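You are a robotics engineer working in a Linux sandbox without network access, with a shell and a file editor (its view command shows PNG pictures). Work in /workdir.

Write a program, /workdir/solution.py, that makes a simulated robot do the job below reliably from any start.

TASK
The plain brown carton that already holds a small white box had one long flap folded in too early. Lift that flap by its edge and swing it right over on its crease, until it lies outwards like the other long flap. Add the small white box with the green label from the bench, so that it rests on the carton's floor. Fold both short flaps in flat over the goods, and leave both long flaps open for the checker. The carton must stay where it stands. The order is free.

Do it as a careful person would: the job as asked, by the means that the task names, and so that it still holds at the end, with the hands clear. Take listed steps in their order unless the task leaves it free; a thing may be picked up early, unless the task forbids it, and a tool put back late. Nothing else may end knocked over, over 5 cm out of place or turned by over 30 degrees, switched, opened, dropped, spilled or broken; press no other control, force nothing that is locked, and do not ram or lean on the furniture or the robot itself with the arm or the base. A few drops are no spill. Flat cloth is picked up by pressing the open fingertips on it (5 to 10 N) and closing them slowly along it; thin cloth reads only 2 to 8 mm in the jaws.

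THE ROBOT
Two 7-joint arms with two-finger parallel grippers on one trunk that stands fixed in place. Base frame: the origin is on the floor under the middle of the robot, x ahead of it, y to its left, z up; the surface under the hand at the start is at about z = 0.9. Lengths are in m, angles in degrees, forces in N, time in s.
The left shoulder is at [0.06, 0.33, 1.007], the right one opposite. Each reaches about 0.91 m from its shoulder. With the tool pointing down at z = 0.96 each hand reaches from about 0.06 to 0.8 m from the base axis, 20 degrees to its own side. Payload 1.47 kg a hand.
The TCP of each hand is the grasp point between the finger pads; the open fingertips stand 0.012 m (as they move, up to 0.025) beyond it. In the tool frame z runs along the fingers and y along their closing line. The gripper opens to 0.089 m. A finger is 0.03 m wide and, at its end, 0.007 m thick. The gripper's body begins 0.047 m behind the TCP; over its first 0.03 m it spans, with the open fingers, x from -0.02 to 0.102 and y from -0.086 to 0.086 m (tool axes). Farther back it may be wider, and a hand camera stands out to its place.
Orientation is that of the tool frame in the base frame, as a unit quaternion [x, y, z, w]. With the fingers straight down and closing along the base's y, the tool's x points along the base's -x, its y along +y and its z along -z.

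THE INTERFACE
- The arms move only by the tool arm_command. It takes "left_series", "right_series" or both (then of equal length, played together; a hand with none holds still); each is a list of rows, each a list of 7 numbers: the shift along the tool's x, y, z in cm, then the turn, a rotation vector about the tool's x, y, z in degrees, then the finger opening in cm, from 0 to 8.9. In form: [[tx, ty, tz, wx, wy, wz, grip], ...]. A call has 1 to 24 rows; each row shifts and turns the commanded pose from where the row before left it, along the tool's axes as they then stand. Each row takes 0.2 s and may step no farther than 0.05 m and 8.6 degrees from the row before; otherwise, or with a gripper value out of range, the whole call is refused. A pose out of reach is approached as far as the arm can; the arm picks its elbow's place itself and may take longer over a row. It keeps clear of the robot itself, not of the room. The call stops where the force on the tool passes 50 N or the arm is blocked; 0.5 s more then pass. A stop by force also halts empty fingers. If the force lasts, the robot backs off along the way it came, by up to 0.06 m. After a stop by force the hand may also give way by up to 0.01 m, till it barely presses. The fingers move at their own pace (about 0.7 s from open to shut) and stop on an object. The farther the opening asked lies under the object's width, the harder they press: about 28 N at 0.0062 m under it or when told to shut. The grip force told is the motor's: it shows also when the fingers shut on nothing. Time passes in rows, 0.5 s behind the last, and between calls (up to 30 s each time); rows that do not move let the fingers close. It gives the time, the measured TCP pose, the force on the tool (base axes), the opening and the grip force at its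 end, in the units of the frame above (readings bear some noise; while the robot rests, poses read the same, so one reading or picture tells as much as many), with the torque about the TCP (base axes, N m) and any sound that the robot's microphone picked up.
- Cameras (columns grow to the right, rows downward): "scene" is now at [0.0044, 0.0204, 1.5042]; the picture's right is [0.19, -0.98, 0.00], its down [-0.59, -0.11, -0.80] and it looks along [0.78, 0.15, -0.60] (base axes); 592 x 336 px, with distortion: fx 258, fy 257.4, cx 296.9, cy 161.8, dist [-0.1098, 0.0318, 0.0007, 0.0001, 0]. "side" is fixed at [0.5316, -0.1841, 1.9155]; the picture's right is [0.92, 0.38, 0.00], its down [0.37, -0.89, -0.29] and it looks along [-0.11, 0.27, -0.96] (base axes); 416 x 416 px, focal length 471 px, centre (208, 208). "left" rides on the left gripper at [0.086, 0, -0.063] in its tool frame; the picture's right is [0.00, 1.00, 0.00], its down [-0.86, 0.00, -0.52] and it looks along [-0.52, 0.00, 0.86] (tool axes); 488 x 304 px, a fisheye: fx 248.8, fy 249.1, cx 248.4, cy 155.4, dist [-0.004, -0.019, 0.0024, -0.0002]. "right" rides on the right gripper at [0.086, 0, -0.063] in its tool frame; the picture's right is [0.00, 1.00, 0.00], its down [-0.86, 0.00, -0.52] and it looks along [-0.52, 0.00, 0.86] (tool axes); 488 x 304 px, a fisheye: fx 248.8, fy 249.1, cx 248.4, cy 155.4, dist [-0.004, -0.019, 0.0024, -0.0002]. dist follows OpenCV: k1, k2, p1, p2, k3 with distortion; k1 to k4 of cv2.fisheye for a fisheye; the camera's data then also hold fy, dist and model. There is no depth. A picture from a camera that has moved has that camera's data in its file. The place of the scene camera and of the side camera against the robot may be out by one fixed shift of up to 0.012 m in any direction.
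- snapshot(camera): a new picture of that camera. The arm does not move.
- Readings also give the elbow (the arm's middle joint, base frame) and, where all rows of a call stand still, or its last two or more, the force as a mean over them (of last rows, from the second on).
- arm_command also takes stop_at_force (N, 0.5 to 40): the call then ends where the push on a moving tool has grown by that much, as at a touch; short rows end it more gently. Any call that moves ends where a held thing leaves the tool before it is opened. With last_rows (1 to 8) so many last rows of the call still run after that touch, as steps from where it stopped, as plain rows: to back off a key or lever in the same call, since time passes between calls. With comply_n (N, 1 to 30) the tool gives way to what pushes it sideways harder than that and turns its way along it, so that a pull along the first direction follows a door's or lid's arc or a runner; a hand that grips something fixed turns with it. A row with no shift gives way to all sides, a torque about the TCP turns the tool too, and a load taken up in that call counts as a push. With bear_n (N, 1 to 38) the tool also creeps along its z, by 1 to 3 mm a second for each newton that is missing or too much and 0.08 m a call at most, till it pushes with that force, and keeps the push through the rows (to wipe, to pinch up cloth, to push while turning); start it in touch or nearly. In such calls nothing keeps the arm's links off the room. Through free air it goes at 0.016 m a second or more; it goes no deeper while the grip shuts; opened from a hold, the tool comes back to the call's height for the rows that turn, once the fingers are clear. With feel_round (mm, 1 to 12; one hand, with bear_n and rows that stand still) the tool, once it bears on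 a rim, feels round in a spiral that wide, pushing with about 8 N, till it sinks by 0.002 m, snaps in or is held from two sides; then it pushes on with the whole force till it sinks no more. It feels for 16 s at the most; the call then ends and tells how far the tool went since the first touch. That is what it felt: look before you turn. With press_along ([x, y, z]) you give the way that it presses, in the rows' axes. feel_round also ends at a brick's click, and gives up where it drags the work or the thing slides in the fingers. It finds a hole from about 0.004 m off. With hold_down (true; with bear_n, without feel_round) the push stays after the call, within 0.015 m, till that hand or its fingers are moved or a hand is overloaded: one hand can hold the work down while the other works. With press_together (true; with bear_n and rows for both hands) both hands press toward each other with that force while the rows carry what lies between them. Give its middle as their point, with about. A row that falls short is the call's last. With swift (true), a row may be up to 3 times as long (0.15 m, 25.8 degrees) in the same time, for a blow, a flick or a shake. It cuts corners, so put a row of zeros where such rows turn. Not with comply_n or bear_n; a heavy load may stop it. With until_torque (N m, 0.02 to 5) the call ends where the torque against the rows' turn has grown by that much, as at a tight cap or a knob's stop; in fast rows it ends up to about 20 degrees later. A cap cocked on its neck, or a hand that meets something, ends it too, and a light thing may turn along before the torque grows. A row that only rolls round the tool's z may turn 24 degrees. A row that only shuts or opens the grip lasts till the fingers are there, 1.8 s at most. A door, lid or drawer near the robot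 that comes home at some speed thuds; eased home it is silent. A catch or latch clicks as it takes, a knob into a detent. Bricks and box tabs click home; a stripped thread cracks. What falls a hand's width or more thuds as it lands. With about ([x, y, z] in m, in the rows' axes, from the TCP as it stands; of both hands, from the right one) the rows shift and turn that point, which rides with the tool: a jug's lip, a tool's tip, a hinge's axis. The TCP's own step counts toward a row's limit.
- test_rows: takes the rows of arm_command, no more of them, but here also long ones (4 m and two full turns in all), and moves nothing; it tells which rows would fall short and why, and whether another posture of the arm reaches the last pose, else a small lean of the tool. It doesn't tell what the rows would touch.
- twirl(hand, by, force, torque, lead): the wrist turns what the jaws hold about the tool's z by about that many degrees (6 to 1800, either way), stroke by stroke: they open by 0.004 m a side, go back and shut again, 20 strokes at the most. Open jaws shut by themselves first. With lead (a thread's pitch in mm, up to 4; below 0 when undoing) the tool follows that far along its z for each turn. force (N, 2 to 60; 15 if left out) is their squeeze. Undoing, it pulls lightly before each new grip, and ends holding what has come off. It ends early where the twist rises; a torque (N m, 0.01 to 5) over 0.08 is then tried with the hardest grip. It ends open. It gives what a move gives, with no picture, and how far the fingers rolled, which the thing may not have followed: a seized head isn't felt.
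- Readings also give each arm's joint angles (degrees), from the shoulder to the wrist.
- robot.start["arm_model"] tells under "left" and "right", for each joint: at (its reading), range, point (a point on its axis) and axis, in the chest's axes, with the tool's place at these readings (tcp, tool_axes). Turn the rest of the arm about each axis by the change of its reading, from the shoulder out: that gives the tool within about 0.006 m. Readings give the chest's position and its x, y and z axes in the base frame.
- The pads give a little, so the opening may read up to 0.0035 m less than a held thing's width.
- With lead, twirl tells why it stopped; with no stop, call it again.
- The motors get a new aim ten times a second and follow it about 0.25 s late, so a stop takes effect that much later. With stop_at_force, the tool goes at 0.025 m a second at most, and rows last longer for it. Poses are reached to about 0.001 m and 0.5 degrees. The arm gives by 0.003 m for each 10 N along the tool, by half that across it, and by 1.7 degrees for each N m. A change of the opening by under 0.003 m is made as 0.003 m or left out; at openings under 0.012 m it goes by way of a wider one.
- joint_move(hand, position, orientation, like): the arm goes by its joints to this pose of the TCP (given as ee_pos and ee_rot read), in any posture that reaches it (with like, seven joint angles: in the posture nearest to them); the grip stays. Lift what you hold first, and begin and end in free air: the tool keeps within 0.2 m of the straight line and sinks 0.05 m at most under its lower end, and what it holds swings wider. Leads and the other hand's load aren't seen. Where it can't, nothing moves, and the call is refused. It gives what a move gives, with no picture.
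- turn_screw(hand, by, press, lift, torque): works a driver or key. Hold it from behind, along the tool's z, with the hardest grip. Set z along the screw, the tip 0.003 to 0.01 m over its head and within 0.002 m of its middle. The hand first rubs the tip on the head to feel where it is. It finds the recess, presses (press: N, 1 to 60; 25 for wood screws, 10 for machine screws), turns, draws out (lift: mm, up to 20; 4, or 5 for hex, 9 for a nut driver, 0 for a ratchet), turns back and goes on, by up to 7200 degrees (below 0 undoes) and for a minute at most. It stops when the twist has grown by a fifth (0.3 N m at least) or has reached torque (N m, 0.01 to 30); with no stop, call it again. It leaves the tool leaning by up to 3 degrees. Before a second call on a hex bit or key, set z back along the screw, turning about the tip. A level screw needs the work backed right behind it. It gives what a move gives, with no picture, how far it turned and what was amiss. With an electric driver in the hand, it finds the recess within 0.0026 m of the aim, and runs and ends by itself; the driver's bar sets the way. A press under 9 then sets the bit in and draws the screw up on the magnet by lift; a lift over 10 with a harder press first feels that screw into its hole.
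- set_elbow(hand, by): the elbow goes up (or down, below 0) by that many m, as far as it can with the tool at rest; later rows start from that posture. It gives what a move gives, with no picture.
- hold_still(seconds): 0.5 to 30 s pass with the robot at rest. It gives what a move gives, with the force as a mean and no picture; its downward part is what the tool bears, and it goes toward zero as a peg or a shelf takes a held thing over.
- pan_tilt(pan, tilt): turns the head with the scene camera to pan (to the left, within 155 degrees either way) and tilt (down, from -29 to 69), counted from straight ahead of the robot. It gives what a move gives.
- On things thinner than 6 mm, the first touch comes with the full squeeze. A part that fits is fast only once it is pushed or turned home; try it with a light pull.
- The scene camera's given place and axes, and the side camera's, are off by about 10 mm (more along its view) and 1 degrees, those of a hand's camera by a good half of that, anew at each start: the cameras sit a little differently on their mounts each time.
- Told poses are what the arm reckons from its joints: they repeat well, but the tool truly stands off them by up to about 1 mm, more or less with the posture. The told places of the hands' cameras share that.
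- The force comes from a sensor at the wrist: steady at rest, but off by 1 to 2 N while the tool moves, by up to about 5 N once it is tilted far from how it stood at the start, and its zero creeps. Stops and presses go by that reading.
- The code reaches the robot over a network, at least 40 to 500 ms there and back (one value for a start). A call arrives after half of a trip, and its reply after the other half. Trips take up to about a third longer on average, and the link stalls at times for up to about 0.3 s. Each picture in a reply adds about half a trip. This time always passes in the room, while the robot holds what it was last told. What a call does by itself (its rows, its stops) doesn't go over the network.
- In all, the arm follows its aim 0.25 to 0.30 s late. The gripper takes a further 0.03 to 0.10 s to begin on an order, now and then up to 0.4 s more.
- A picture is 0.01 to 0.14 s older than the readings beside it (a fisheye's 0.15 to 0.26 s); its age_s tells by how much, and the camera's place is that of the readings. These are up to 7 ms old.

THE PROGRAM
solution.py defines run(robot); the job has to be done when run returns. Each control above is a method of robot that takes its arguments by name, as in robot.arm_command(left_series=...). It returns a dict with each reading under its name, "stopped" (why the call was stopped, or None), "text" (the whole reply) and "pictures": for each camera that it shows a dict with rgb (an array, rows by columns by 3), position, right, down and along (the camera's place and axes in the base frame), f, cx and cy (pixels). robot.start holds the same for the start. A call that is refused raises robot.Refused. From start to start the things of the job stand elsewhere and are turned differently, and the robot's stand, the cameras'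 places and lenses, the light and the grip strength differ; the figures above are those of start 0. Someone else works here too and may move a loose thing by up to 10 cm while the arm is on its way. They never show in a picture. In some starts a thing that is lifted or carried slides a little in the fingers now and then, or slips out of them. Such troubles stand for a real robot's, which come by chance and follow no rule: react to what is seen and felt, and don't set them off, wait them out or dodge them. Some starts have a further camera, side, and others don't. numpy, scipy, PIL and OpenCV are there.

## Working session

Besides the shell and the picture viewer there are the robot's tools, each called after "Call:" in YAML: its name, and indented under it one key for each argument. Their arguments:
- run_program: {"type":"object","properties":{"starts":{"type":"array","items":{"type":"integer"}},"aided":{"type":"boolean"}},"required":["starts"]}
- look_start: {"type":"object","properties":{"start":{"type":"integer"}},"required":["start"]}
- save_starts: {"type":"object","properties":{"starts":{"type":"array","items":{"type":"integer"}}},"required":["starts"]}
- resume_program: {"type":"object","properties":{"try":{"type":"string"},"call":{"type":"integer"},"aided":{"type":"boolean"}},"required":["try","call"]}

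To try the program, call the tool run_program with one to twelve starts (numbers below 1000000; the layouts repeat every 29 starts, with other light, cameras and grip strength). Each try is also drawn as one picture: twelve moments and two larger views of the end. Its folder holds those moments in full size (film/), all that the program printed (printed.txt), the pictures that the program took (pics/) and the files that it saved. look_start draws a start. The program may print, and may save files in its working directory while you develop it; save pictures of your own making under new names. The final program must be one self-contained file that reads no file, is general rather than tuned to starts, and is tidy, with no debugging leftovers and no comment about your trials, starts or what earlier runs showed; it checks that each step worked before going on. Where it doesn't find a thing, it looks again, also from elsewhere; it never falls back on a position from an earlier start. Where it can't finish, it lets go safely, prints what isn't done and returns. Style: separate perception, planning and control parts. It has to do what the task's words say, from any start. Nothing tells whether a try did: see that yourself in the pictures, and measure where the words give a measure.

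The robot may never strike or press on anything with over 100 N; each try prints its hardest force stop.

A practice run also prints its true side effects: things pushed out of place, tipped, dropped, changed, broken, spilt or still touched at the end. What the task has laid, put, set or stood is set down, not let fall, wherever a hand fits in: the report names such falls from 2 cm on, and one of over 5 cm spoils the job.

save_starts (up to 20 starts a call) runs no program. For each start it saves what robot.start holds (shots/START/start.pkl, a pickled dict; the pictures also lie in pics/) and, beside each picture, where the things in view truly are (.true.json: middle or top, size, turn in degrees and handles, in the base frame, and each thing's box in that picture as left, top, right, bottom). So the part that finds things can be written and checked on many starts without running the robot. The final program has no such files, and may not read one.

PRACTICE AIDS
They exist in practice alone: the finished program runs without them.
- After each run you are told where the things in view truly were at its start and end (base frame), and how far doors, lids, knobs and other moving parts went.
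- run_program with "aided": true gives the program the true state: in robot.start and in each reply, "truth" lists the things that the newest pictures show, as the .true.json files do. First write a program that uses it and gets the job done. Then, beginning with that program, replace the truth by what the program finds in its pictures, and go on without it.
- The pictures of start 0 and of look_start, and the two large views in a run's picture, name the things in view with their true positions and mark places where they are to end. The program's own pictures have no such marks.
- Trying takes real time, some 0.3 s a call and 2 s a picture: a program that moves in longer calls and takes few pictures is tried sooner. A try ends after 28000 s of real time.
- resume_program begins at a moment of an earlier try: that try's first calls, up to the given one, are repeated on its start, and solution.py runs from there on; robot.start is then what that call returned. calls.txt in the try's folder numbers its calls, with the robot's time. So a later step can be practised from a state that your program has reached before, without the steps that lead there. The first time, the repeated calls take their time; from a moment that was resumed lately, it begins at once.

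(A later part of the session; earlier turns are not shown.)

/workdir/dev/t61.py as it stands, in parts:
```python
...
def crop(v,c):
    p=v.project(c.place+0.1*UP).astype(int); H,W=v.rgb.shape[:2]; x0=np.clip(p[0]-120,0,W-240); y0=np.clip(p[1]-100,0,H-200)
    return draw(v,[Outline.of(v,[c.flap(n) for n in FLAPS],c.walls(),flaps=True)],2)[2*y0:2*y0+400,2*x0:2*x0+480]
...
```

Call:
run_program:
  starts: [170,171,172,173,174,175,176,177,178,179,180,181]

```text
start 170: the program ran to its end; ended at 406 s after 202 calls; force stops 0; side effects: none; picture: runs/028_start170/film.png
truly, at the start (base frame, m): order box long back flap middle [0.626, -0.08, 1.023], turned to 21.6 degrees (shut 0.0, open 190.0); box of cable clips middle [0.413, 0.364, 0.925], turned -97.0 degrees; order box short left flap middle [0.58, 0.061, 1.036], turned to 125.0 degrees (shut 0.0, open 190.0); order box short right flap middle [0.58, -0.221, 1.036], turned to 125.0 degrees (shut 0.0, open 190.0); order box long front flap middle [0.457, -0.08, 1.007], turned to 180.5 degrees (shut 0.0, open 190.0); order box middle [0.58, -0.08, 0.953], turned -90.0 degrees; staple gun magazine slider middle [0.579, 0.334, 0.916], slid to 0.0 (shut 0.0, open 0.09); box of wood screws middle [0.58, -0.14, 0.934], turned -90.0 degrees; staple gun lever middle [0.598, 0.456, 1.032], turned to -0.0 degrees (shut 0.0, open 22.0); stretch film dispenser middle [0.719, 0.263, 0.936], turned -52.0 degrees
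truly, at the end (base frame, m): order box long back flap middle [0.703, -0.08, 1.007], turned to 181.0 degrees (shut 0.0, open 190.0); box of cable clips middle [0.575, -0.026, 0.929], turned 128.0 degrees; order box short left flap middle [0.58, -0.002, 1.004], turned to 0.9 degrees (shut 0.0, open 190.0); order box short right flap middle [0.58, -0.158, 1.003], turned to 0.1 degrees (shut 0.0, open 190.0); order box long front flap middle [0.457, -0.08, 1.007], turned to 181.1 degrees (shut 0.0, open 190.0); staple gun lever middle [0.598, 0.456, 1.032], turned to -0.0 degrees (shut 0.0, open 22.0); staple gun magazine slider middle [0.579, 0.334, 0.916], slid to 0.0 (shut 0.0, open 0.09); box of wood screws middle [0.58, -0.14, 0.934], turned -90.0 degrees; staple gun middle [0.595, 0.436, 0.961], turned -99.0 degrees; order box middle [0.58, -0.08, 0.953], turned -90.0 degrees
truly, parts that move: order box long back flap turns from 0 (shut) to 190 (open) degrees: 21.6 at the start, 21.6 to 181 on the way, 181 at the end; order box short left flap turns from 0 (shut) to 190 (open) degrees: 125 at the start, 0.9 to 125.1 on the way, 0.9 at the end; order box short right flap turns from 0 (shut) to 190 (open) degrees: 125 at the start, 0.1 to 125.2 on the way, 0.1 at the end; order box long front flap turns from 0 (shut) to 190 (open) degrees: 180.5 at the start, 180.5 to 181.1 on the way, 181.1 at the end; staple gun magazine slider slides from 0 (shut) to 90 (open) mm: 0 at the start, 0 to 0 on the way, 0 at the end; staple gun lever turns from 0 (shut) to 22 (open) degrees: -0 at the start, -0 to -0 on the way, -0 at the end; tape gun tape roll turns from 0 (shut) to 360 (open) degrees: 0.1 at the start, 0.1 to 0.1 on the way, 0.1 at the end; tape gun pressure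 roller turns from 0 (shut) to 360 (open) degrees: -0 at the start, -0 to -0 on the way, -0 at the end
Trying again: the box slipped out of the fingers.
Done.

start 171: the program ran to its end; ended at 309 s after 158 calls; force stops 0; side effects: none; picture: runs/028_start171/film.png
truly, at the start (base frame, m): order box long back flap middle [0.576, -0.13, 1.023], turned to 21.6 degrees (shut 0.0, open 190.0); box of cable clips middle [0.378, 0.435, 0.925], turned -128.0 degrees; order box inside top [0.53, -0.13, 0.904], turned -90.0 degrees; order box short left flap middle [0.53, 0.011, 1.036], turned to 125.0 degrees (shut 0.0, open 190.0); order box short right flap middle [0.53, -0.271, 1.036], turned to 125.0 degrees (shut 0.0, open 190.0); order box long front flap middle [0.407, -0.13, 1.007], turned to 180.5 degrees (shut 0.0, open 190.0); order box middle [0.53, -0.13, 0.953], turned -90.0 degrees; staple gun magazine slider middle [0.529, 0.284, 0.916], slid to 0.0 (shut 0.0, open 0.09); box of wood screws middle [0.53, -0.19, 0.934], turned -90.0 degrees; stretch film dispenser middle [0.669, 0.213, 0.936], turned -52.0 degrees; staple gun lever middle [0.548, 0.406, 1.032], turned to -0.0 degrees (shut 0.0, open 22.0); staple gun middle [0.545, 0.386, 0.961], turned -99.0 degrees
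truly, at the end (base frame, m): order box long back flap middle [0.653, -0.13, 1.007], turned to 180.8 degrees (shut 0.0, open 190.0); box of cable clips middle [0.53, -0.078, 0.929], turned 60.0 degrees; order box inside top [0.53, -0.13, 0.904], turned -90.0 degrees; order box short left flap middle [0.53, -0.052, 1.003], turned to 0.2 degrees (shut 0.0, open 190.0); order box short right flap middle [0.53, -0.208, 1.004], turned to 0.9 degrees (shut 0.0, open 190.0); order box long front flap middle [0.407, -0.13, 1.007], turned to 181.0 degrees (shut 0.0, open 190.0); staple gun lever middle [0.548, 0.406, 1.032], turned to -0.0 degrees (shut 0.0, open 22.0); box of wood screws middle [0.53, -0.19, 0.934], turned -90.0 degrees; staple gun middle [0.545, 0.386, 0.961], turned -99.0 degrees; staple gun magazine slider middle [0.529, 0.284, 0.916], slid to 0.0 (shut 0.0, open 0.09); order box middle [0.53, -0.13, 0.953], turned -90.0 degrees; stretch film dispenser middle [0.669, 0.213, 0.936], turned -52.0 degrees; tape gun middle [0.638, -0.436, 0.933], turned -112.0 degrees
truly, parts that move: order box long back flap turns from 0 (shut) to 190 (open) degrees: 21.6 at the start, 21.6 to 180.8 on the way, 180.8 at the end; order box short left flap turns from 0 (shut) to 190 (open) degrees: 125 at the start, 0.2 to 125.1 on the way, 0.2 at the end; order box short right flap turns from 0 (shut) to 190 (open) degrees: 125 at the start, 0.9 to 125.1 on the way, 0.9 at the end; order box long front flap turns from 0 (shut) to 190 (open) degrees: 180.5 at the start, 180.5 to 181 on the way, 181 at the end; staple gun magazine slider slides from 0 (shut) to 90 (open) mm: 0 at the start, 0 to 0 on the way, 0 at the end; staple gun lever turns from 0 (shut) to 22 (open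) degrees: -0 at the start, -0 to -0 on the way, -0 at the end; tape gun tape roll turns from 0 (shut) to 360 (open) degrees: 0.1 at the start, 0.1 to 0.1 on the way, 0.1 at the end; tape gun pressure roller turns from 0 (shut) to 360 (open) degrees: -0 at the start, -0 to -0 on the way, -0 at the end
Done.

start 172: the program ran to its end; ended at 318 s after 179 calls; force stops 0; side effects: none; picture: runs/028_start172/film.png
truly, at the start (base frame, m): order box long back flap middle [0.626, -0.13, 1.023], turned to 21.6 degrees (shut 0.0, open 190.0); box of cable clips middle [0.517, 0.213, 0.925], turned -28.0 degrees; order box inside top [0.58, -0.13, 0.904], turned -90.0 degrees; order box short left flap middle [0.58, 0.011, 1.036], turned to 125.0 degrees (shut 0.0, open 190.0); order box short right flap middle [0.58, -0.271, 1.036], turned to 125.0 degrees (shut 0.0, open 190.0); order box long front flap middle [0.457, -0.13, 1.007], turned to 180.5 degrees (shut 0.0, open 190.0); box of wood screws middle [0.58, -0.19, 0.934], turned -90.0 degrees; order box middle [0.58, -0.13, 0.953], turned -90.0 degrees
truly, at the end (base frame, m): order box long back flap middle [0.703, -0.13, 1.007], turned to 180.6 degrees (shut 0.0, open 190.0); box of cable clips middle [0.576, -0.077, 0.929], turned -52.0 degrees; order box inside top [0.58, -0.13, 0.904], turned -90.0 degrees; order box short left flap middle [0.58, -0.052, 1.003], turned to 0.6 degrees (shut 0.0, open 190.0); order box short right flap middle [0.58, -0.208, 1.004], turned to 0.9 degrees (shut 0.0, open 190.0); order box long front flap middle [0.457, -0.13, 1.007], turned to 181.0 degrees (shut 0.0, open 190.0); staple gun lever middle [0.598, 0.406, 1.032], turned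 to -0.0 degrees (shut 0.0, open 22.0); box of wood screws middle [0.58, -0.19, 0.934], turned -90.0 degrees; staple gun magazine slider middle [0.579, 0.284, 0.916], slid to 0.0 (shut 0.0, open 0.09); staple gun middle [0.595, 0.386, 0.961], turned -99.0 degrees; order box middle [0.58, -0.13, 0.953], turned -90.0 degrees
truly, parts that move: order box long back flap turns from 0 (shut) to 190 (open) degrees: 21.6 at the start, 21.6 to 180.6 on the way, 180.6 at the end; order box short left flap turns from 0 (shut) to 190 (open) degrees: 125 at the start, 0.6 to 125.1 on the way, 0.6 at the end; order box short right flap turns from 0 (shut) to 190 (open) degrees: 125 at the start, 0.9 to 125.1 on the way, 0.9 at the end; order box long front flap turns from 0 (shut) to 190 (open) degrees: 180.5 at the start, 180.5 to 181 on the way, 181 at the end; staple gun lever turns from 0 (shut) to 22 (open) degrees: -0 at the start, -0 to -0 on the way, -0 at the end; staple gun magazine slider slides from 0 (shut) to 90 (open) mm: 0 at the start, 0 to 0 on the way, 0 at the end; tape gun tape roll turns from 0 (shut) to 360 (open) degrees: 0.1 at the start, 0.1 to 0.1 on the way, 0.1 at the end; cable reel first socket flap turns from 0 (shut) to 95 (open) degrees: 0 at the start, 0 to 0 on the way, 0 at the end
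Trying again: the box was moved.
Done.

start 173: the program ran to its end; ended at 335 s after 151 calls; force stops 0; side effects: none; picture: runs/028_start173/film.png
truly, at the start (base frame, m): order box long back flap middle [0.626, -0.18, 1.023], turned to 21.6 degrees (shut 0.0, open 190.0); box of cable clips middle [0.477, 0.298, 0.925], turned -174.0 degrees; order box inside top [0.58, -0.18, 0.904], turned -90.0 degrees; order box short left flap middle [0.58, -0.039, 1.036], turned to 125.0 degrees (shut 0.0, open 190.0); order box short right flap middle [0.58, -0.321, 1.036], turned to 125.0 degrees (shut 0.0, open 190.0); order box long front flap middle [0.457, -0.18, 1.007], turned to 180.5 degrees (shut 0.0, open 190.0); box of wood screws middle [0.58, -0.24, 0.934], turned -90.0 degrees; order box middle [0.58, -0.18, 0.953], turned -90.0 degrees
truly, at the end (base frame, m): order box long back flap middle [0.703, -0.18, 1.008], turned to 180.0 degrees (shut 0.0, open 190.0); box of cable clips middle [0.586, -0.126, 0.929], turned -120.0 degrees; order box inside top [0.58, -0.18, 0.904], turned -90.0 degrees; order box short left flap middle [0.58, -0.102, 1.004], turned to 0.9 degrees (shut 0.0, open 190.0); order box short right flap middle [0.58, -0.258, 1.004], turned to 1.4 degrees (shut 0.0, open 190.0); order box long front flap middle [0.457, -0.18, 1.007], turned to 181.0 degrees (shut 0.0, open 190.0); staple gun lever middle [0.598, 0.356, 1.032], turned to -0.0 degrees (shut 0.0, open 22.0); box of wood screws middle [0.58, -0.24, 0.934], turned -90.0 degrees; staple gun middle [0.595, 0.336, 0.961], turned -99.0 degrees; order box middle [0.58, -0.18, 0.953], turned -90.0 degrees; staple gun magazine slider middle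 [0.579, 0.234, 0.916], slid to 0.0 (shut 0.0, open 0.09)
truly, parts that move: order box long back flap turns from 0 (shut) to 190 (open) degrees: 21.6 at the start, 21.6 to 180 on the way, 180 at the end; order box short left flap turns from 0 (shut) to 190 (open) degrees: 125 at the start, 0.9 to 125.1 on the way, 0.9 at the end; order box short right flap turns from 0 (shut) to 190 (open) degrees: 125 at the start, 1.4 to 125.1 on the way, 1.4 at the end; order box long front flap turns from 0 (shut) to 190 (open) degrees: 180.5 at the start, 180.5 to 181 on the way, 181 at the end; staple gun lever turns from 0 (shut) to 22 (open) degrees: -0 at the start, -0 to -0 on the way, -0 at the end; staple gun magazine slider slides from 0 (shut) to 90 (open) mm: 0 at the start, 0 to 0 on the way, 0 at the end; stretch film dispenser film roll turns from 0 (shut) to 360 (open) degrees: -0 at the start, -0 to -0 on the way, -0 at the end; cable reel first socket flap turns from 0 (shut) to 95 (open) degrees: 0 at the start, 0 to 0 on the way, 0 at the end
Done.

start 174: the program ran to its end; ended at 327 s after 148 calls; force stops 0; side effects: none; picture: runs/028_start174/film.png
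truly, at the start (base frame, m): order box long back flap middle [0.576, -0.08, 1.023], turned to 21.6 degrees (shut 0.0, open 190.0); box of cable clips middle [0.317, 0.426, 0.925], turned 129.0 degrees; order box inside top [0.53, -0.08, 0.904], turned -90.0 degrees; order box short left flap middle [0.53, 0.061, 1.036], turned to 125.0 degrees (shut 0.0, open 190.0); order box short right flap middle [0.53, -0.221, 1.036], turned to 125.0 degrees (shut 0.0, open 190.0); order box long front flap middle [0.407, -0.08, 1.007], turned to 180.5 degrees (shut 0.0, open 190.0); order box middle [0.53, -0.08, 0.953], turned -90.0 degrees
truly, at the end (base frame, m): order box long back flap middle [0.653, -0.08, 1.007], turned to 180.4 degrees (shut 0.0, open 190.0); box of cable clips middle [0.531, -0.026, 0.929], turned 120.0 degrees; order box inside top [0.53, -0.08, 0.904], turned -90.0 degrees; order box short left flap middle [0.53, -0.002, 1.003], turned to -0.0 degrees (shut 0.0, open 190.0); order box short right flap middle [0.53, -0.158, 1.003], turned to -0.0 degrees (shut 0.0, open 190.0); order box long front flap middle [0.407, -0.08, 1.007], turned to 181.0 degrees (shut 0.0, open 190.0); staple gun lever middle [0.548, 0.456, 1.032], turned to -0.0 degrees (shut 0.0, open 22.0); box of wood screws middle [0.53, -0.14, 0.934], turned -90.0 degrees; staple gun magazine slider middle [0.529, 0.334, 0.916], slid to 0.0 (shut 0.0, open 0.09); staple gun middle [0.545, 0.436, 0.961], turned -99.0 degrees; order box middle [0.53, -0.08, 0.953], turned -90.0 degrees; tape gun middle [0.638, -0.386, 0.933], turned -112.0 degrees; stretch film dispenser middle [0.669, 0.263, 0.936], turned -52.0 degrees
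truly, parts that move: order box long back flap turns from 0 (shut) to 190 (open) degrees: 21.6 at the start, 21.6 to 180.4 on the way, 180.4 at the end; order box short left flap turns from 0 (shut) to 190 (open) degrees: 125 at the start, 0 to 125.1 on the way, -0 at the end; order box short right flap turns from 0 (shut) to 190 (open) degrees: 125 at the start, -0 to 125.2 on the way, -0 at the end; order box long front flap turns from 0 (shut) to 190 (open) degrees: 180.5 at the start, 180.5 to 181 on the way, 181 at the end; staple gun lever turns from 0 (shut) to 22 (open) degrees: -0 at the start, -0 to -0 on the way, -0 at the end; staple gun magazine slider slides from 0 (shut) to 90 (open) mm: 0 at the start, 0 to 0 on the way, 0 at the end; tape gun tape roll turns from 0 (shut) to 360 (open) degrees: 0.1 at the start, 0.1 to 0.1 on the way, 0.1 at the end; tape gun pressure roller turns from 0 (shut) to 360 (open) degrees: -0 at the start, -0 to -0 on the way, -0 at the end
Done.

start 175: the program ran to its end; ended at 288 s after 160 calls; force stops 0; side effects: none; picture: runs/028_start175/film.png
truly, at the start (base frame, m): order box long back flap middle [0.626, -0.13, 1.023], turned to 21.6 degrees (shut 0.0, open 190.0); box of cable clips middle [0.335, 0.129, 0.925], turned -85.0 degrees; order box short left flap middle [0.58, 0.011, 1.036], turned to 125.0 degrees (shut 0.0, open 190.0); order box short right flap middle [0.58, -0.271, 1.036], turned to 125.0 degrees (shut 0.0, open 190.0); order box long front flap middle [0.457, -0.13, 1.007], turned to 180.5 degrees (shut 0.0, open 190.0); order box middle [0.58, -0.13, 0.953], turned -90.0 degrees; staple gun magazine slider middle [0.579, 0.284, 0.916], slid to 0.0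 (shut 0.0, open 0.09); box of wood screws middle [0.58, -0.19, 0.934], turned -90.0 degrees; staple gun lever middle [0.598, 0.406, 1.032], turned to -0.0 degrees (shut 0.0, open 22.0); stretch film dispenser middle [0.719, 0.213, 0.936], turned -52.0 degrees
truly, at the end (base frame, m): order box long back flap middle [0.703, -0.13, 1.007], turned to 181.8 degrees (shut 0.0, open 190.0); box of cable clips middle [0.579, -0.076, 0.929], turned 120.0 degrees; order box short left flap middle [0.58, -0.052, 1.003], turned to 0.4 degrees (shut 0.0, open 190.0); order box short right flap middle [0.58, -0.208, 1.003], turned to -0.0 degrees (shut 0.0, open 190.0); order box long front flap middle [0.457, -0.13, 1.007], turned to 181.0 degrees (shut 0.0, open 190.0); staple gun lever middle [0.598, 0.406, 1.032], turned to -0.0 degrees (shut 0.0, open 22.0); box of wood screws middle [0.58, -0.19, 0.934], turned -90.0 degrees; staple gun magazine slider middle [0.579, 0.284, 0.916], slid to 0.0 (shut 0.0, open 0.09); staple gun middle [0.595, 0.386, 0.961], turned -99.0 degrees; order box middle [0.58, -0.13, 0.953], turned -90.0 degrees
truly, parts that move: order box long back flap turns from 0 (shut) to 190 (open) degrees: 21.6 at the start, 21.6 to 181.8 on the way, 181.8 at the end; order box short left flap turns from 0 (shut) to 190 (open) degrees: 125 at the start, 0.4 to 125.1 on the way, 0.4 at the end; order box short right flap turns from 0 (shut) to 190 (open) degrees: 125 at the start, -0 to 125.1 on the way, -0 at the end; order box long front flap turns from 0 (shut) to 190 (open) degrees: 180.5 at the start, 180.5 to 181 on the way, 181 at the end; staple gun magazine slider slides from 0 (shut) to 90 (open) mm: 0 at the start, 0 to 0 on the way, 0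 at the end; staple gun lever turns from 0 (shut) to 22 (open) degrees: -0 at the start, -0 to -0 on the way, -0 at the end; tape gun tape roll turns from 0 (shut) to 360 (open) degrees: 0.1 at the start, 0.1 to 0.1 on the way, 0.1 at the end; cable reel first socket flap turns from 0 (shut) to 95 (open) degrees: 0 at the start, 0 to 0 on the way, 0 at the end
Done.

start 176: the program ran to its end; ended at 278 s after 146 calls; force stops 0; side effects: none; picture: runs/028_start176/film.png
truly, at the start (base frame, m): order box long back flap middle [0.626, -0.13, 1.023], turned to 21.6 degrees (shut 0.0, open 190.0); box of cable clips middle [0.489, 0.336, 0.925], turned 24.0 degrees; order box inside top [0.58, -0.13, 0.904], turned -90.0 degrees; order box short left flap middle [0.58, 0.011, 1.036], turned to 125.0 degrees (shut 0.0, open 190.0); order box short right flap middle [0.58, -0.271, 1.036], turned to 125.0 degrees (shut 0.0, open 190.0); order box long front flap middle [0.457, -0.13, 1.007], turned to 180.5 degrees (shut 0.0, open 190.0); order box middle [0.58, -0.13, 0.953], turned -90.0 degrees; box of wood screws middle [0.58, -0.19, 0.934], turned -90.0 degrees; staple gun magazine slider middle [0.579, 0.284, 0.916], slid to 0.0 (shut 0.0, open 0.09); staple gun lever middle [0.598, 0.406, 1.032], turned to -0.0 degrees (shut 0.0, open 22.0); stretch film dispenser middle [0.719, 0.213, 0.936], turned -52.0 degrees
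truly, at the end (base frame, m): order box long back flap middle [0.703, -0.13, 1.008], turned to 180.0 degrees (shut 0.0, open 190.0); box of cable clips middle [0.584, -0.079, 0.929], turned 30.0 degrees; order box inside top [0.58, -0.13, 0.904], turned -90.0 degrees; order box short left flap middle [0.58, -0.052, 1.003], turned to 0.1 degrees (shut 0.0, open 190.0); order box short right flap middle [0.58, -0.208, 1.003], turned to 0.3 degrees (shut 0.0, open 190.0); order box long front flap middle [0.457, -0.13, 1.007], turned to 181.0 degrees (shut 0.0, open 190.0); staple gun lever middle [0.598, 0.406, 1.032], turned to -0.0 degrees (shut 0.0, open 22.0); box of wood screws middle [0.58, -0.19, 0.934], turned -90.0 degrees; staple gun magazine slider middle [0.579, 0.284, 0.916], slid to 0.0 (shut 0.0, open 0.09); staple gun middle [0.595, 0.386, 0.961], turned -99.0 degrees; order box middle [0.58, -0.13, 0.953], turned -90.0 degrees
truly, parts that move: order box long back flap turns from 0 (shut) to 190 (open) degrees: 21.6 at the start, 21.6 to 180 on the way, 180 at the end; order box short left flap turns from 0 (shut) to 190 (open) degrees: 125 at the start, 0.1 to 125.1 on the way, 0.1 at the end; order box short right flap turns from 0 (shut) to 190 (open) degrees: 125 at the start, 0.3 to 125.1 on the way, 0.3 at the end; order box long front flap turns from 0 (shut) to 190 (open) degrees: 180.5 at the start, 180.5 to 181 on the way, 181 at the end; staple gun magazine slider slides from 0 (shut) to 90 (open) mm: 0 at the start, 0 to 0 on the way, 0 at the end; staple gun lever turns from 0 (shut) to 22 (open) degrees: -0 at the start, -0 to -0 on the way, -0 at the end; tape gun tape roll turns from 0 (shut) to 360 (open) degrees: 0.1 at the start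, 0.1 to 0.1 on the way, 0.1 at the end; cable reel first socket flap turns from 0 (shut) to 95 (open) degrees: 0 at the start, 0 to 0 on the way, 0 at the end
Done.

start 177: the program ran to its end; ended at 281 s after 150 calls; force stops 0; side effects: none; picture: runs/028_start177/film.png
truly, at the start (base frame, m): order box long back flap middle [0.576, -0.08, 1.023], turned to 21.6 degrees (shut 0.0, open 190.0); box of cable clips middle [0.285, 0.066, 0.925], turned 69.0 degrees; order box inside top [0.53, -0.08, 0.904], turned -90.0 degrees; order box short left flap middle [0.53, 0.061, 1.036], turned to 125.0 degrees (shut 0.0, open 190.0); order box short right flap middle [0.53, -0.221, 1.036], turned to 125.0 degrees (shut 0.0, open 190.0); order box long front flap middle [0.407, -0.08, 1.007], turned to 180.5 degrees (shut 0.0, open 190.0); box of wood screws middle [0.53, -0.14, 0.934], turned -90.0 degrees; order box middle [0.53, -0.08, 0.953], turned -90.0 degrees; tape gun middle [0.638, -0.386, 0.933], turned -112.0 degrees
truly, at the end (base frame, m): order box long back flap middle [0.653, -0.08, 1.008], turned to 180.4 degrees (shut 0.0, open 190.0); box of cable clips middle [0.536, -0.024, 0.929], turned -143.0 degrees; order box short left flap middle [0.53, -0.002, 1.003], turned to 0.4 degrees (shut 0.0, open 190.0); order box short right flap middle [0.53, -0.158, 1.004], turned to 1.2 degrees (shut 0.0, open 190.0); order box long front flap middle [0.407, -0.08, 1.007], turned to 181.0 degrees (shut 0.0, open 190.0); staple gun lever middle [0.548, 0.456, 1.032], turned to -0.0 degrees (shut 0.0, open 22.0); box of wood screws middle [0.53, -0.14, 0.934], turned -90.0 degrees; staple gun magazine slider middle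 [0.529, 0.334, 0.916], slid to 0.0 (shut 0.0, open 0.09); staple gun middle [0.545, 0.436, 0.961], turned -99.0 degrees; order box middle [0.53, -0.08, 0.953], turned -90.0 degrees; tape gun middle [0.638, -0.386, 0.933], turned -112.0 degrees; stretch film dispenser middle [0.669, 0.263, 0.936], turned -52.0 degrees
truly, parts that move: order box long back flap turns from 0 (shut) to 190 (open) degrees: 21.6 at the start, 21.6 to 180.4 on the way, 180.4 at the end; order box short left flap turns from 0 (shut) to 190 (open) degrees: 125 at the start, 0.4 to 125.1 on the way, 0.4 at the end; order box short right flap turns from 0 (shut) to 190 (open) degrees: 125 at the start, 1.2 to 125.1 on the way, 1.2 at the end; order box long front flap turns from 0 (shut) to 190 (open) degrees: 180.5 at the start, 180.5 to 181 on the way, 181 at the end; staple gun lever turns from 0 (shut) to 22 (open) degrees: -0 at the start, -0 to -0 on the way, -0 at the end; staple gun magazine slider slides from 0 (shut) to 90 (open) mm: 0 at the start, 0 to 0 on the way, 0 at the end; tape gun tape roll turns from 0 (shut) to 360 (open) degrees: 0.1 at the start, 0.1 to 0.1 on the way, 0.1 at the end; tape gun pressure roller turns from 0 (shut) to 360 (open) degrees: -0 at the start, -0 to -0 on the way, -0 at the end
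Done.

start 178: the program ran to its end; ended at 298 s after 145 calls; force stops 0; side effects: none; picture: runs/028_start178/film.png
truly, at the start (base frame, m): order box long back flap middle [0.576, -0.18, 1.023], turned to 21.6 degrees (shut 0.0, open 190.0); box of cable clips middle [0.411, 0.278, 0.925], turned -47.0 degrees; order box inside top [0.53, -0.18, 0.904], turned -90.0 degrees; order box short left flap middle [0.53, -0.039, 1.036], turned to 125.0 degrees (shut 0.0, open 190.0); order box short right flap middle [0.53, -0.321, 1.036], turned to 125.0 degrees (shut 0.0, open 190.0); order box long front flap middle [0.407, -0.18, 1.007], turned to 180.5 degrees (shut 0.0, open 190.0); box of wood screws middle [0.53, -0.24, 0.934], turned -90.0 degrees; order box middle [0.53, -0.18, 0.953], turned -90.0 degrees; staple gun magazine slider middle [0.529, 0.234, 0.916], slid to 0.0 (shut 0.0, open 0.09); staple gun lever middle [0.548, 0.356, 1.032], turned to -0.0 degrees (shut 0.0, open 22.0)
truly, at the end (base frame, m): order box long back flap middle [0.653, -0.18, 1.008], turned to 180.3 degrees (shut 0.0, open 190.0); box of cable clips middle [0.527, -0.125, 0.929], turned -59.0 degrees; order box inside top [0.53, -0.18, 0.904], turned -90.0 degrees; order box short left flap middle [0.53, -0.102, 1.004], turned to 0.9 degrees (shut 0.0, open 190.0); order box short right flap middle [0.53, -0.258, 1.004], turned to 1.6 degrees (shut 0.0, open 190.0); order box long front flap middle [0.407, -0.18, 1.007], turned to 181.0 degrees (shut 0.0, open 190.0); staple gun lever middle [0.548, 0.356, 1.032], turned to -0.0 degrees (shut 0.0, open 22.0); staple gun middle [0.545, 0.336, 0.961], turned -99.0 degrees; box of wood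 screws middle [0.53, -0.24, 0.934], turned -90.0 degrees; order box middle [0.53, -0.18, 0.953], turned -90.0 degrees; staple gun magazine slider middle [0.529, 0.234, 0.916], slid to 0.0 (shut 0.0, open 0.09); cable reel first socket flap middle [0.605, 0.603, 1.096], turned to 0.0 degrees (shut 0.0, open 95.0); stretch film dispenser middle [0.669, 0.163, 0.936], turned -52.0 degrees
truly, parts that move: order box long back flap turns from 0 (shut) to 190 (open) degrees: 21.6 at the start, 21.6 to 180.3 on the way, 180.3 at the end; order box short left flap turns from 0 (shut) to 190 (open) degrees: 125 at the start, 0.9 to 125.1 on the way, 0.9 at the end; order box short right flap turns from 0 (shut) to 190 (open) degrees: 125 at the start, 1.6 to 125.1 on the way, 1.6 at the end; order box long front flap turns from 0 (shut) to 190 (open) degrees: 180.5 at the start, 180.5 to 181 on the way, 181 at the end; staple gun magazine slider slides from 0 (shut) to 90 (open) mm: 0 at the start, 0 to 0 on the way, 0 at the end; staple gun lever turns from 0 (shut) to 22 (open) degrees: -0 at the start, -0 to -0 on the way, -0 at the end; cable reel first socket flap turns from 0 (shut) to 95 (open) degrees: 0 at the start, 0 to 0 on the way, 0 at the end; tape gun tape roll turns from 0 (shut) to 360 (open) degrees: 0.1 at the start, 0.1 to 0.1 on the way, 0.1 at the end
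Done.

start 179: the program ran to its end; ended at 267 s after 147 calls; force stops 0; side effects: none; picture: runs/028_start179/film.png
truly, at the start (base frame, m): order box long back flap middle [0.576, -0.08, 1.023], turned to 21.6 degrees (shut 0.0, open 190.0); box of cable clips middle [0.334, 0.061, 0.925], turned -119.0 degrees; order box inside top [0.53, -0.08, 0.904], turned -90.0 degrees; order box short left flap middle [0.53, 0.061, 1.036], turned to 125.0 degrees (shut 0.0, open 190.0); order box short right flap middle [0.53, -0.221, 1.036], turned to 125.0 degrees (shut 0.0, open 190.0); order box long front flap middle [0.407, -0.08, 1.007], turned to 180.5 degrees (shut 0.0, open 190.0); box of wood screws middle [0.53, -0.14, 0.934], turned -90.0 degrees; order box middle [0.53, -0.08, 0.953], turned -90.0 degrees
truly, at the end (base frame, m): order box long back flap middle [0.653, -0.08, 1.007], turned to 180.8 degrees (shut 0.0, open 190.0); box of cable clips middle [0.536, -0.019, 0.929], turned 30.0 degrees; order box inside top [0.53, -0.08, 0.904], turned -90.0 degrees; order box short left flap middle [0.53, -0.002, 1.003], turned to -0.0 degrees (shut 0.0, open 190.0); order box short right flap middle [0.53, -0.158, 1.004], turned to 0.8 degrees (shut 0.0, open 190.0); order box long front flap middle [0.407, -0.08, 1.007], turned to 181.0 degrees (shut 0.0, open 190.0); staple gun lever middle [0.548, 0.456, 1.032], turned to -0.0 degrees (shut 0.0, open 22.0); staple gun magazine slider middle [0.529, 0.334, 0.916], slid to 0.0 (shut 0.0, open 0.09); box of wood screws middle [0.53, -0.14, 0.934], turned -90.0 degrees; staple gun middle [0.545, 0.436, 0.961], turned -99.0 degrees; order box middle [0.53, -0.08, 0.953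], turned -90.0 degrees; stretch film dispenser middle [0.669, 0.263, 0.936], turned -52.0 degrees; tape gun middle [0.638, -0.386, 0.933], turned -112.0 degrees; tape gun tape roll middle [0.498, -0.538, 0.928], turned to 0.1 degrees (shut 0.0, open 360.0)
truly, parts that move: order box long back flap turns from 0 (shut) to 190 (open) degrees: 21.6 at the start, 21.6 to 180.8 on the way, 180.8 at the end; order box short left flap turns from 0 (shut) to 190 (open) degrees: 125 at the start, -0 to 125.1 on the way, -0 at the end; order box short right flap turns from 0 (shut) to 190 (open) degrees: 125 at the start, 0.8 to 125.1 on the way, 0.8 at the end; order box long front flap turns from 0 (shut) to 190 (open) degrees: 180.5 at the start, 180.5 to 181 on the way, 181 at the end; staple gun lever turns from 0 (shut) to 22 (open) degrees: -0 at the start, -0 to -0 on the way, -0 at the end; staple gun magazine slider slides from 0 (shut) to 90 (open) mm: 0 at the start, 0 to 0 on the way, 0 at the end; tape gun tape roll turns from 0 (shut) to 360 (open) degrees: 0.1 at the start, 0.1 to 0.1 on the way, 0.1 at the end; tape gun pressure roller turns from 0 (shut) to 360 (open) degrees: -0 at the start, -0 to -0 on the way, -0 at the end
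Done.

start 180: the program ran to its end; ended at 286 s after 162 calls; force stops 0; side effects: none; picture: runs/028_start180/film.png
truly, at the start (base frame, m): order box long back flap middle [0.626, -0.13, 1.023], turned to 21.6 degrees (shut 0.0, open 190.0); box of cable clips middle [0.464, 0.347, 0.925], turned 159.0 degrees; order box inside top [0.58, -0.13, 0.904], turned -90.0 degrees; order box short left flap middle [0.58, 0.011, 1.036], turned to 125.0 degrees (shut 0.0, open 190.0); order box short right flap middle [0.58, -0.271, 1.036], turned to 125.0 degrees (shut 0.0, open 190.0); order box long front flap middle [0.457, -0.13, 1.007], turned to 180.5 degrees (shut 0.0, open 190.0); box of wood screws middle [0.58, -0.19, 0.934], turned -90.0 degrees; order box middle [0.58, -0.13, 0.953], turned -90.0 degrees
truly, at the end (base frame, m): order box long back flap middle [0.703, -0.13, 1.007], turned to 180.4 degrees (shut 0.0, open 190.0); box of cable clips middle [0.575, -0.075, 0.929], turned -53.0 degrees; order box inside top [0.58, -0.13, 0.904], turned -90.0 degrees; order box short left flap middle [0.58, -0.052, 1.003], turned to 0.2 degrees (shut 0.0, open 190.0); order box short right flap middle [0.58, -0.208, 1.003], turned to 0.1 degrees (shut 0.0, open 190.0); order box long front flap middle [0.457, -0.13, 1.007], turned to 181.0 degrees (shut 0.0, open 190.0); staple gun lever middle [0.598, 0.406, 1.032], turned to -0.0 degrees (shut 0.0, open 22.0); box of wood screws middle [0.58, -0.19, 0.934], turned -90.0 degrees; staple gun magazine slider middle [0.579, 0.284, 0.916], slid to 0.0 (shut 0.0, open 0.09); staple gun middle [0.595, 0.386, 0.961], turned -99.0 degrees; order box middle [0.58, -0.13, 0.953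], turned -90.0 degrees
truly, parts that move: order box long back flap turns from 0 (shut) to 190 (open) degrees: 21.6 at the start, 21.6 to 180.4 on the way, 180.4 at the end; order box short left flap turns from 0 (shut) to 190 (open) degrees: 125 at the start, 0.2 to 125.1 on the way, 0.2 at the end; order box short right flap turns from 0 (shut) to 190 (open) degrees: 125 at the start, 0.1 to 125.1 on the way, 0.1 at the end; order box long front flap turns from 0 (shut) to 190 (open) degrees: 180.5 at the start, 180.5 to 181 on the way, 181 at the end; staple gun lever turns from 0 (shut) to 22 (open) degrees: -0 at the start, -0 to -0 on the way, -0 at the end; staple gun magazine slider slides from 0 (shut) to 90 (open) mm: 0 at the start, 0 to 0 on the way, 0 at the end; tape gun tape roll turns from 0 (shut) to 360 (open) degrees: 0.1 at the start, 0.1 to 0.1 on the way, 0.1 at the end; cable reel first socket flap turns from 0 (shut) to 95 (open) degrees: 0 at the start, 0 to 0 on the way, 0 at the end
Done.

start 181: the program ran to its end; ended at 325 s after 156 calls; force stops 0; side effects: none; picture: runs/028_start181/film.png
truly, at the start (base frame, m): order box long back flap middle [0.576, -0.18, 1.023], turned to 21.6 degrees (shut 0.0, open 190.0); box of cable clips middle [0.465, 0.153, 0.925], turned -160.0 degrees; order box inside top [0.53, -0.18, 0.904], turned -90.0 degrees; order box short left flap middle [0.53, -0.039, 1.036], turned to 125.0 degrees (shut 0.0, open 190.0); order box short right flap middle [0.53, -0.321, 1.036], turned to 125.0 degrees (shut 0.0, open 190.0); order box long front flap middle [0.407, -0.18, 1.007], turned to 180.5 degrees (shut 0.0, open 190.0); box of wood screws middle [0.53,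 -0.24, 0.934], turned -90.0 degrees; order box middle [0.53, -0.18, 0.953], turned -90.0 degrees; staple gun magazine slider middle [0.529, 0.234, 0.916], slid to 0.0 (shut 0.0, open 0.09); staple gun lever middle [0.548, 0.356, 1.032], turned to -0.0 degrees (shut 0.0, open 22.0)
truly, at the end (base frame, m): order box long back flap middle [0.653, -0.18, 1.008], turned to 179.6 degrees (shut 0.0, open 190.0); box of cable clips middle [0.531, -0.128, 0.929], turned 60.0 degrees; order box inside top [0.53, -0.18, 0.904], turned -90.0 degrees; order box short left flap middle [0.53, -0.102, 1.003], turned to 0.1 degrees (shut 0.0, open 190.0); order box short right flap middle [0.53, -0.258, 1.003], turned to 0.7 degrees (shut 0.0, open 190.0); order box long front flap middle [0.407, -0.18, 1.007], turned to 181.1 degrees (shut 0.0, open 190.0); staple gun lever middle [0.548, 0.356, 1.032], turned to -0.0 degrees (shut 0.0, open 22.0); box of wood screws middle [0.53, -0.24, 0.934], turned -90.0 degrees; staple gun middle [0.545, 0.336, 0.961], turned -99.0 degrees; order box middle [0.53, -0.18, 0.953], turned -90.0 degrees; staple gun magazine slider middle [0.529, 0.234, 0.916], slid to 0.0 (shut 0.0, open 0.09); cable reel first socket flap middle [0.604, 0.603, 1.096], turned to 0.0 degrees (shut 0.0, open 95.0); stretch film dispenser middle [0.669, 0.163, 0.936], turned -52.0 degrees
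truly, parts that move: order box long back flap turns from 0 (shut) to 190 (open) degrees: 21.6 at the start, 21.6 to 179.6 on the way, 179.6 at the end; order box short left flap turns from 0 (shut) to 190 (open) degrees: 125 at the start, 0.1 to 125.1 on the way, 0.1 at the end; order box short right flap turns from 0 (shut) to 190 (open) degrees: 125 at the start, 0.7 to 125.2 on the way, 0.7 at the end; order box long front flap turns from 0 (shut) to 190 (open) degrees: 180.5 at the start, 180.5 to 181.1 on the way, 181.1 at the end; staple gun magazine slider slides from 0 (shut) to 90 (open) mm: 0 at the start, 0 to 0 on the way, 0 at the end; staple gun lever turns from 0 (shut) to 22 (open) degrees: -0 at the start, -0 to -0 on the way, -0 at the end; cable reel first socket flap turns from 0 (shut) to 95 (open) degrees: 0 at the start, 0 to 0 on the way, 0 at the end; tape gun tape roll turns from 0 (shut) to 360 (open) degrees: 0.1 at the start, 0.1 to 0.1 on the way, 0.1 at the end
Done.
```

```bash
cd /workdir; cmp solution.py dev/final_v3.py && cmp solution.py runs/028_start181/solution.py && echo same; python3 - <<'E'
from PIL import Image, ImageDraw
import glob
im=Image.new('RGB',(4*400,3*260))
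for i,d in enumerate(sorted(glob.glob('runs/028_*'))):
    p=Image.open(sorted(glob.glob(d+'/pics/*_scene.png'))[-1]).convert('RGB').crop((230,0,560,215)).resize((400,260),Image.LANCZOS)
    ImageDraw.Draw(p).text((4,246),d[-8:],fill='yellow'); im.paste(p,((i%4)*400,(i//4)*260))
im.save('/tmp/ends.png')
E
```

```text
same
```

View /tmp/ends.png

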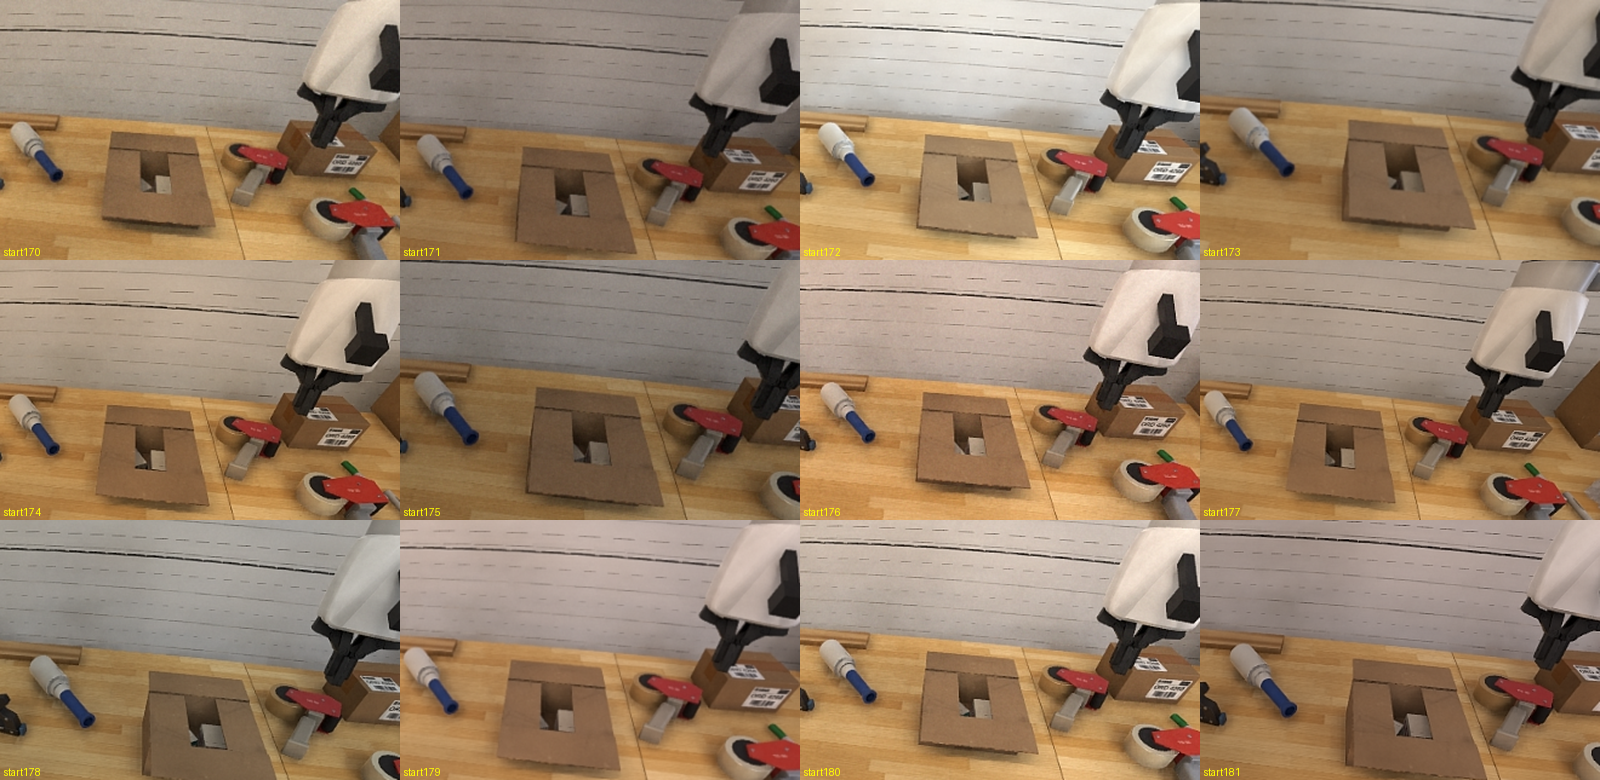

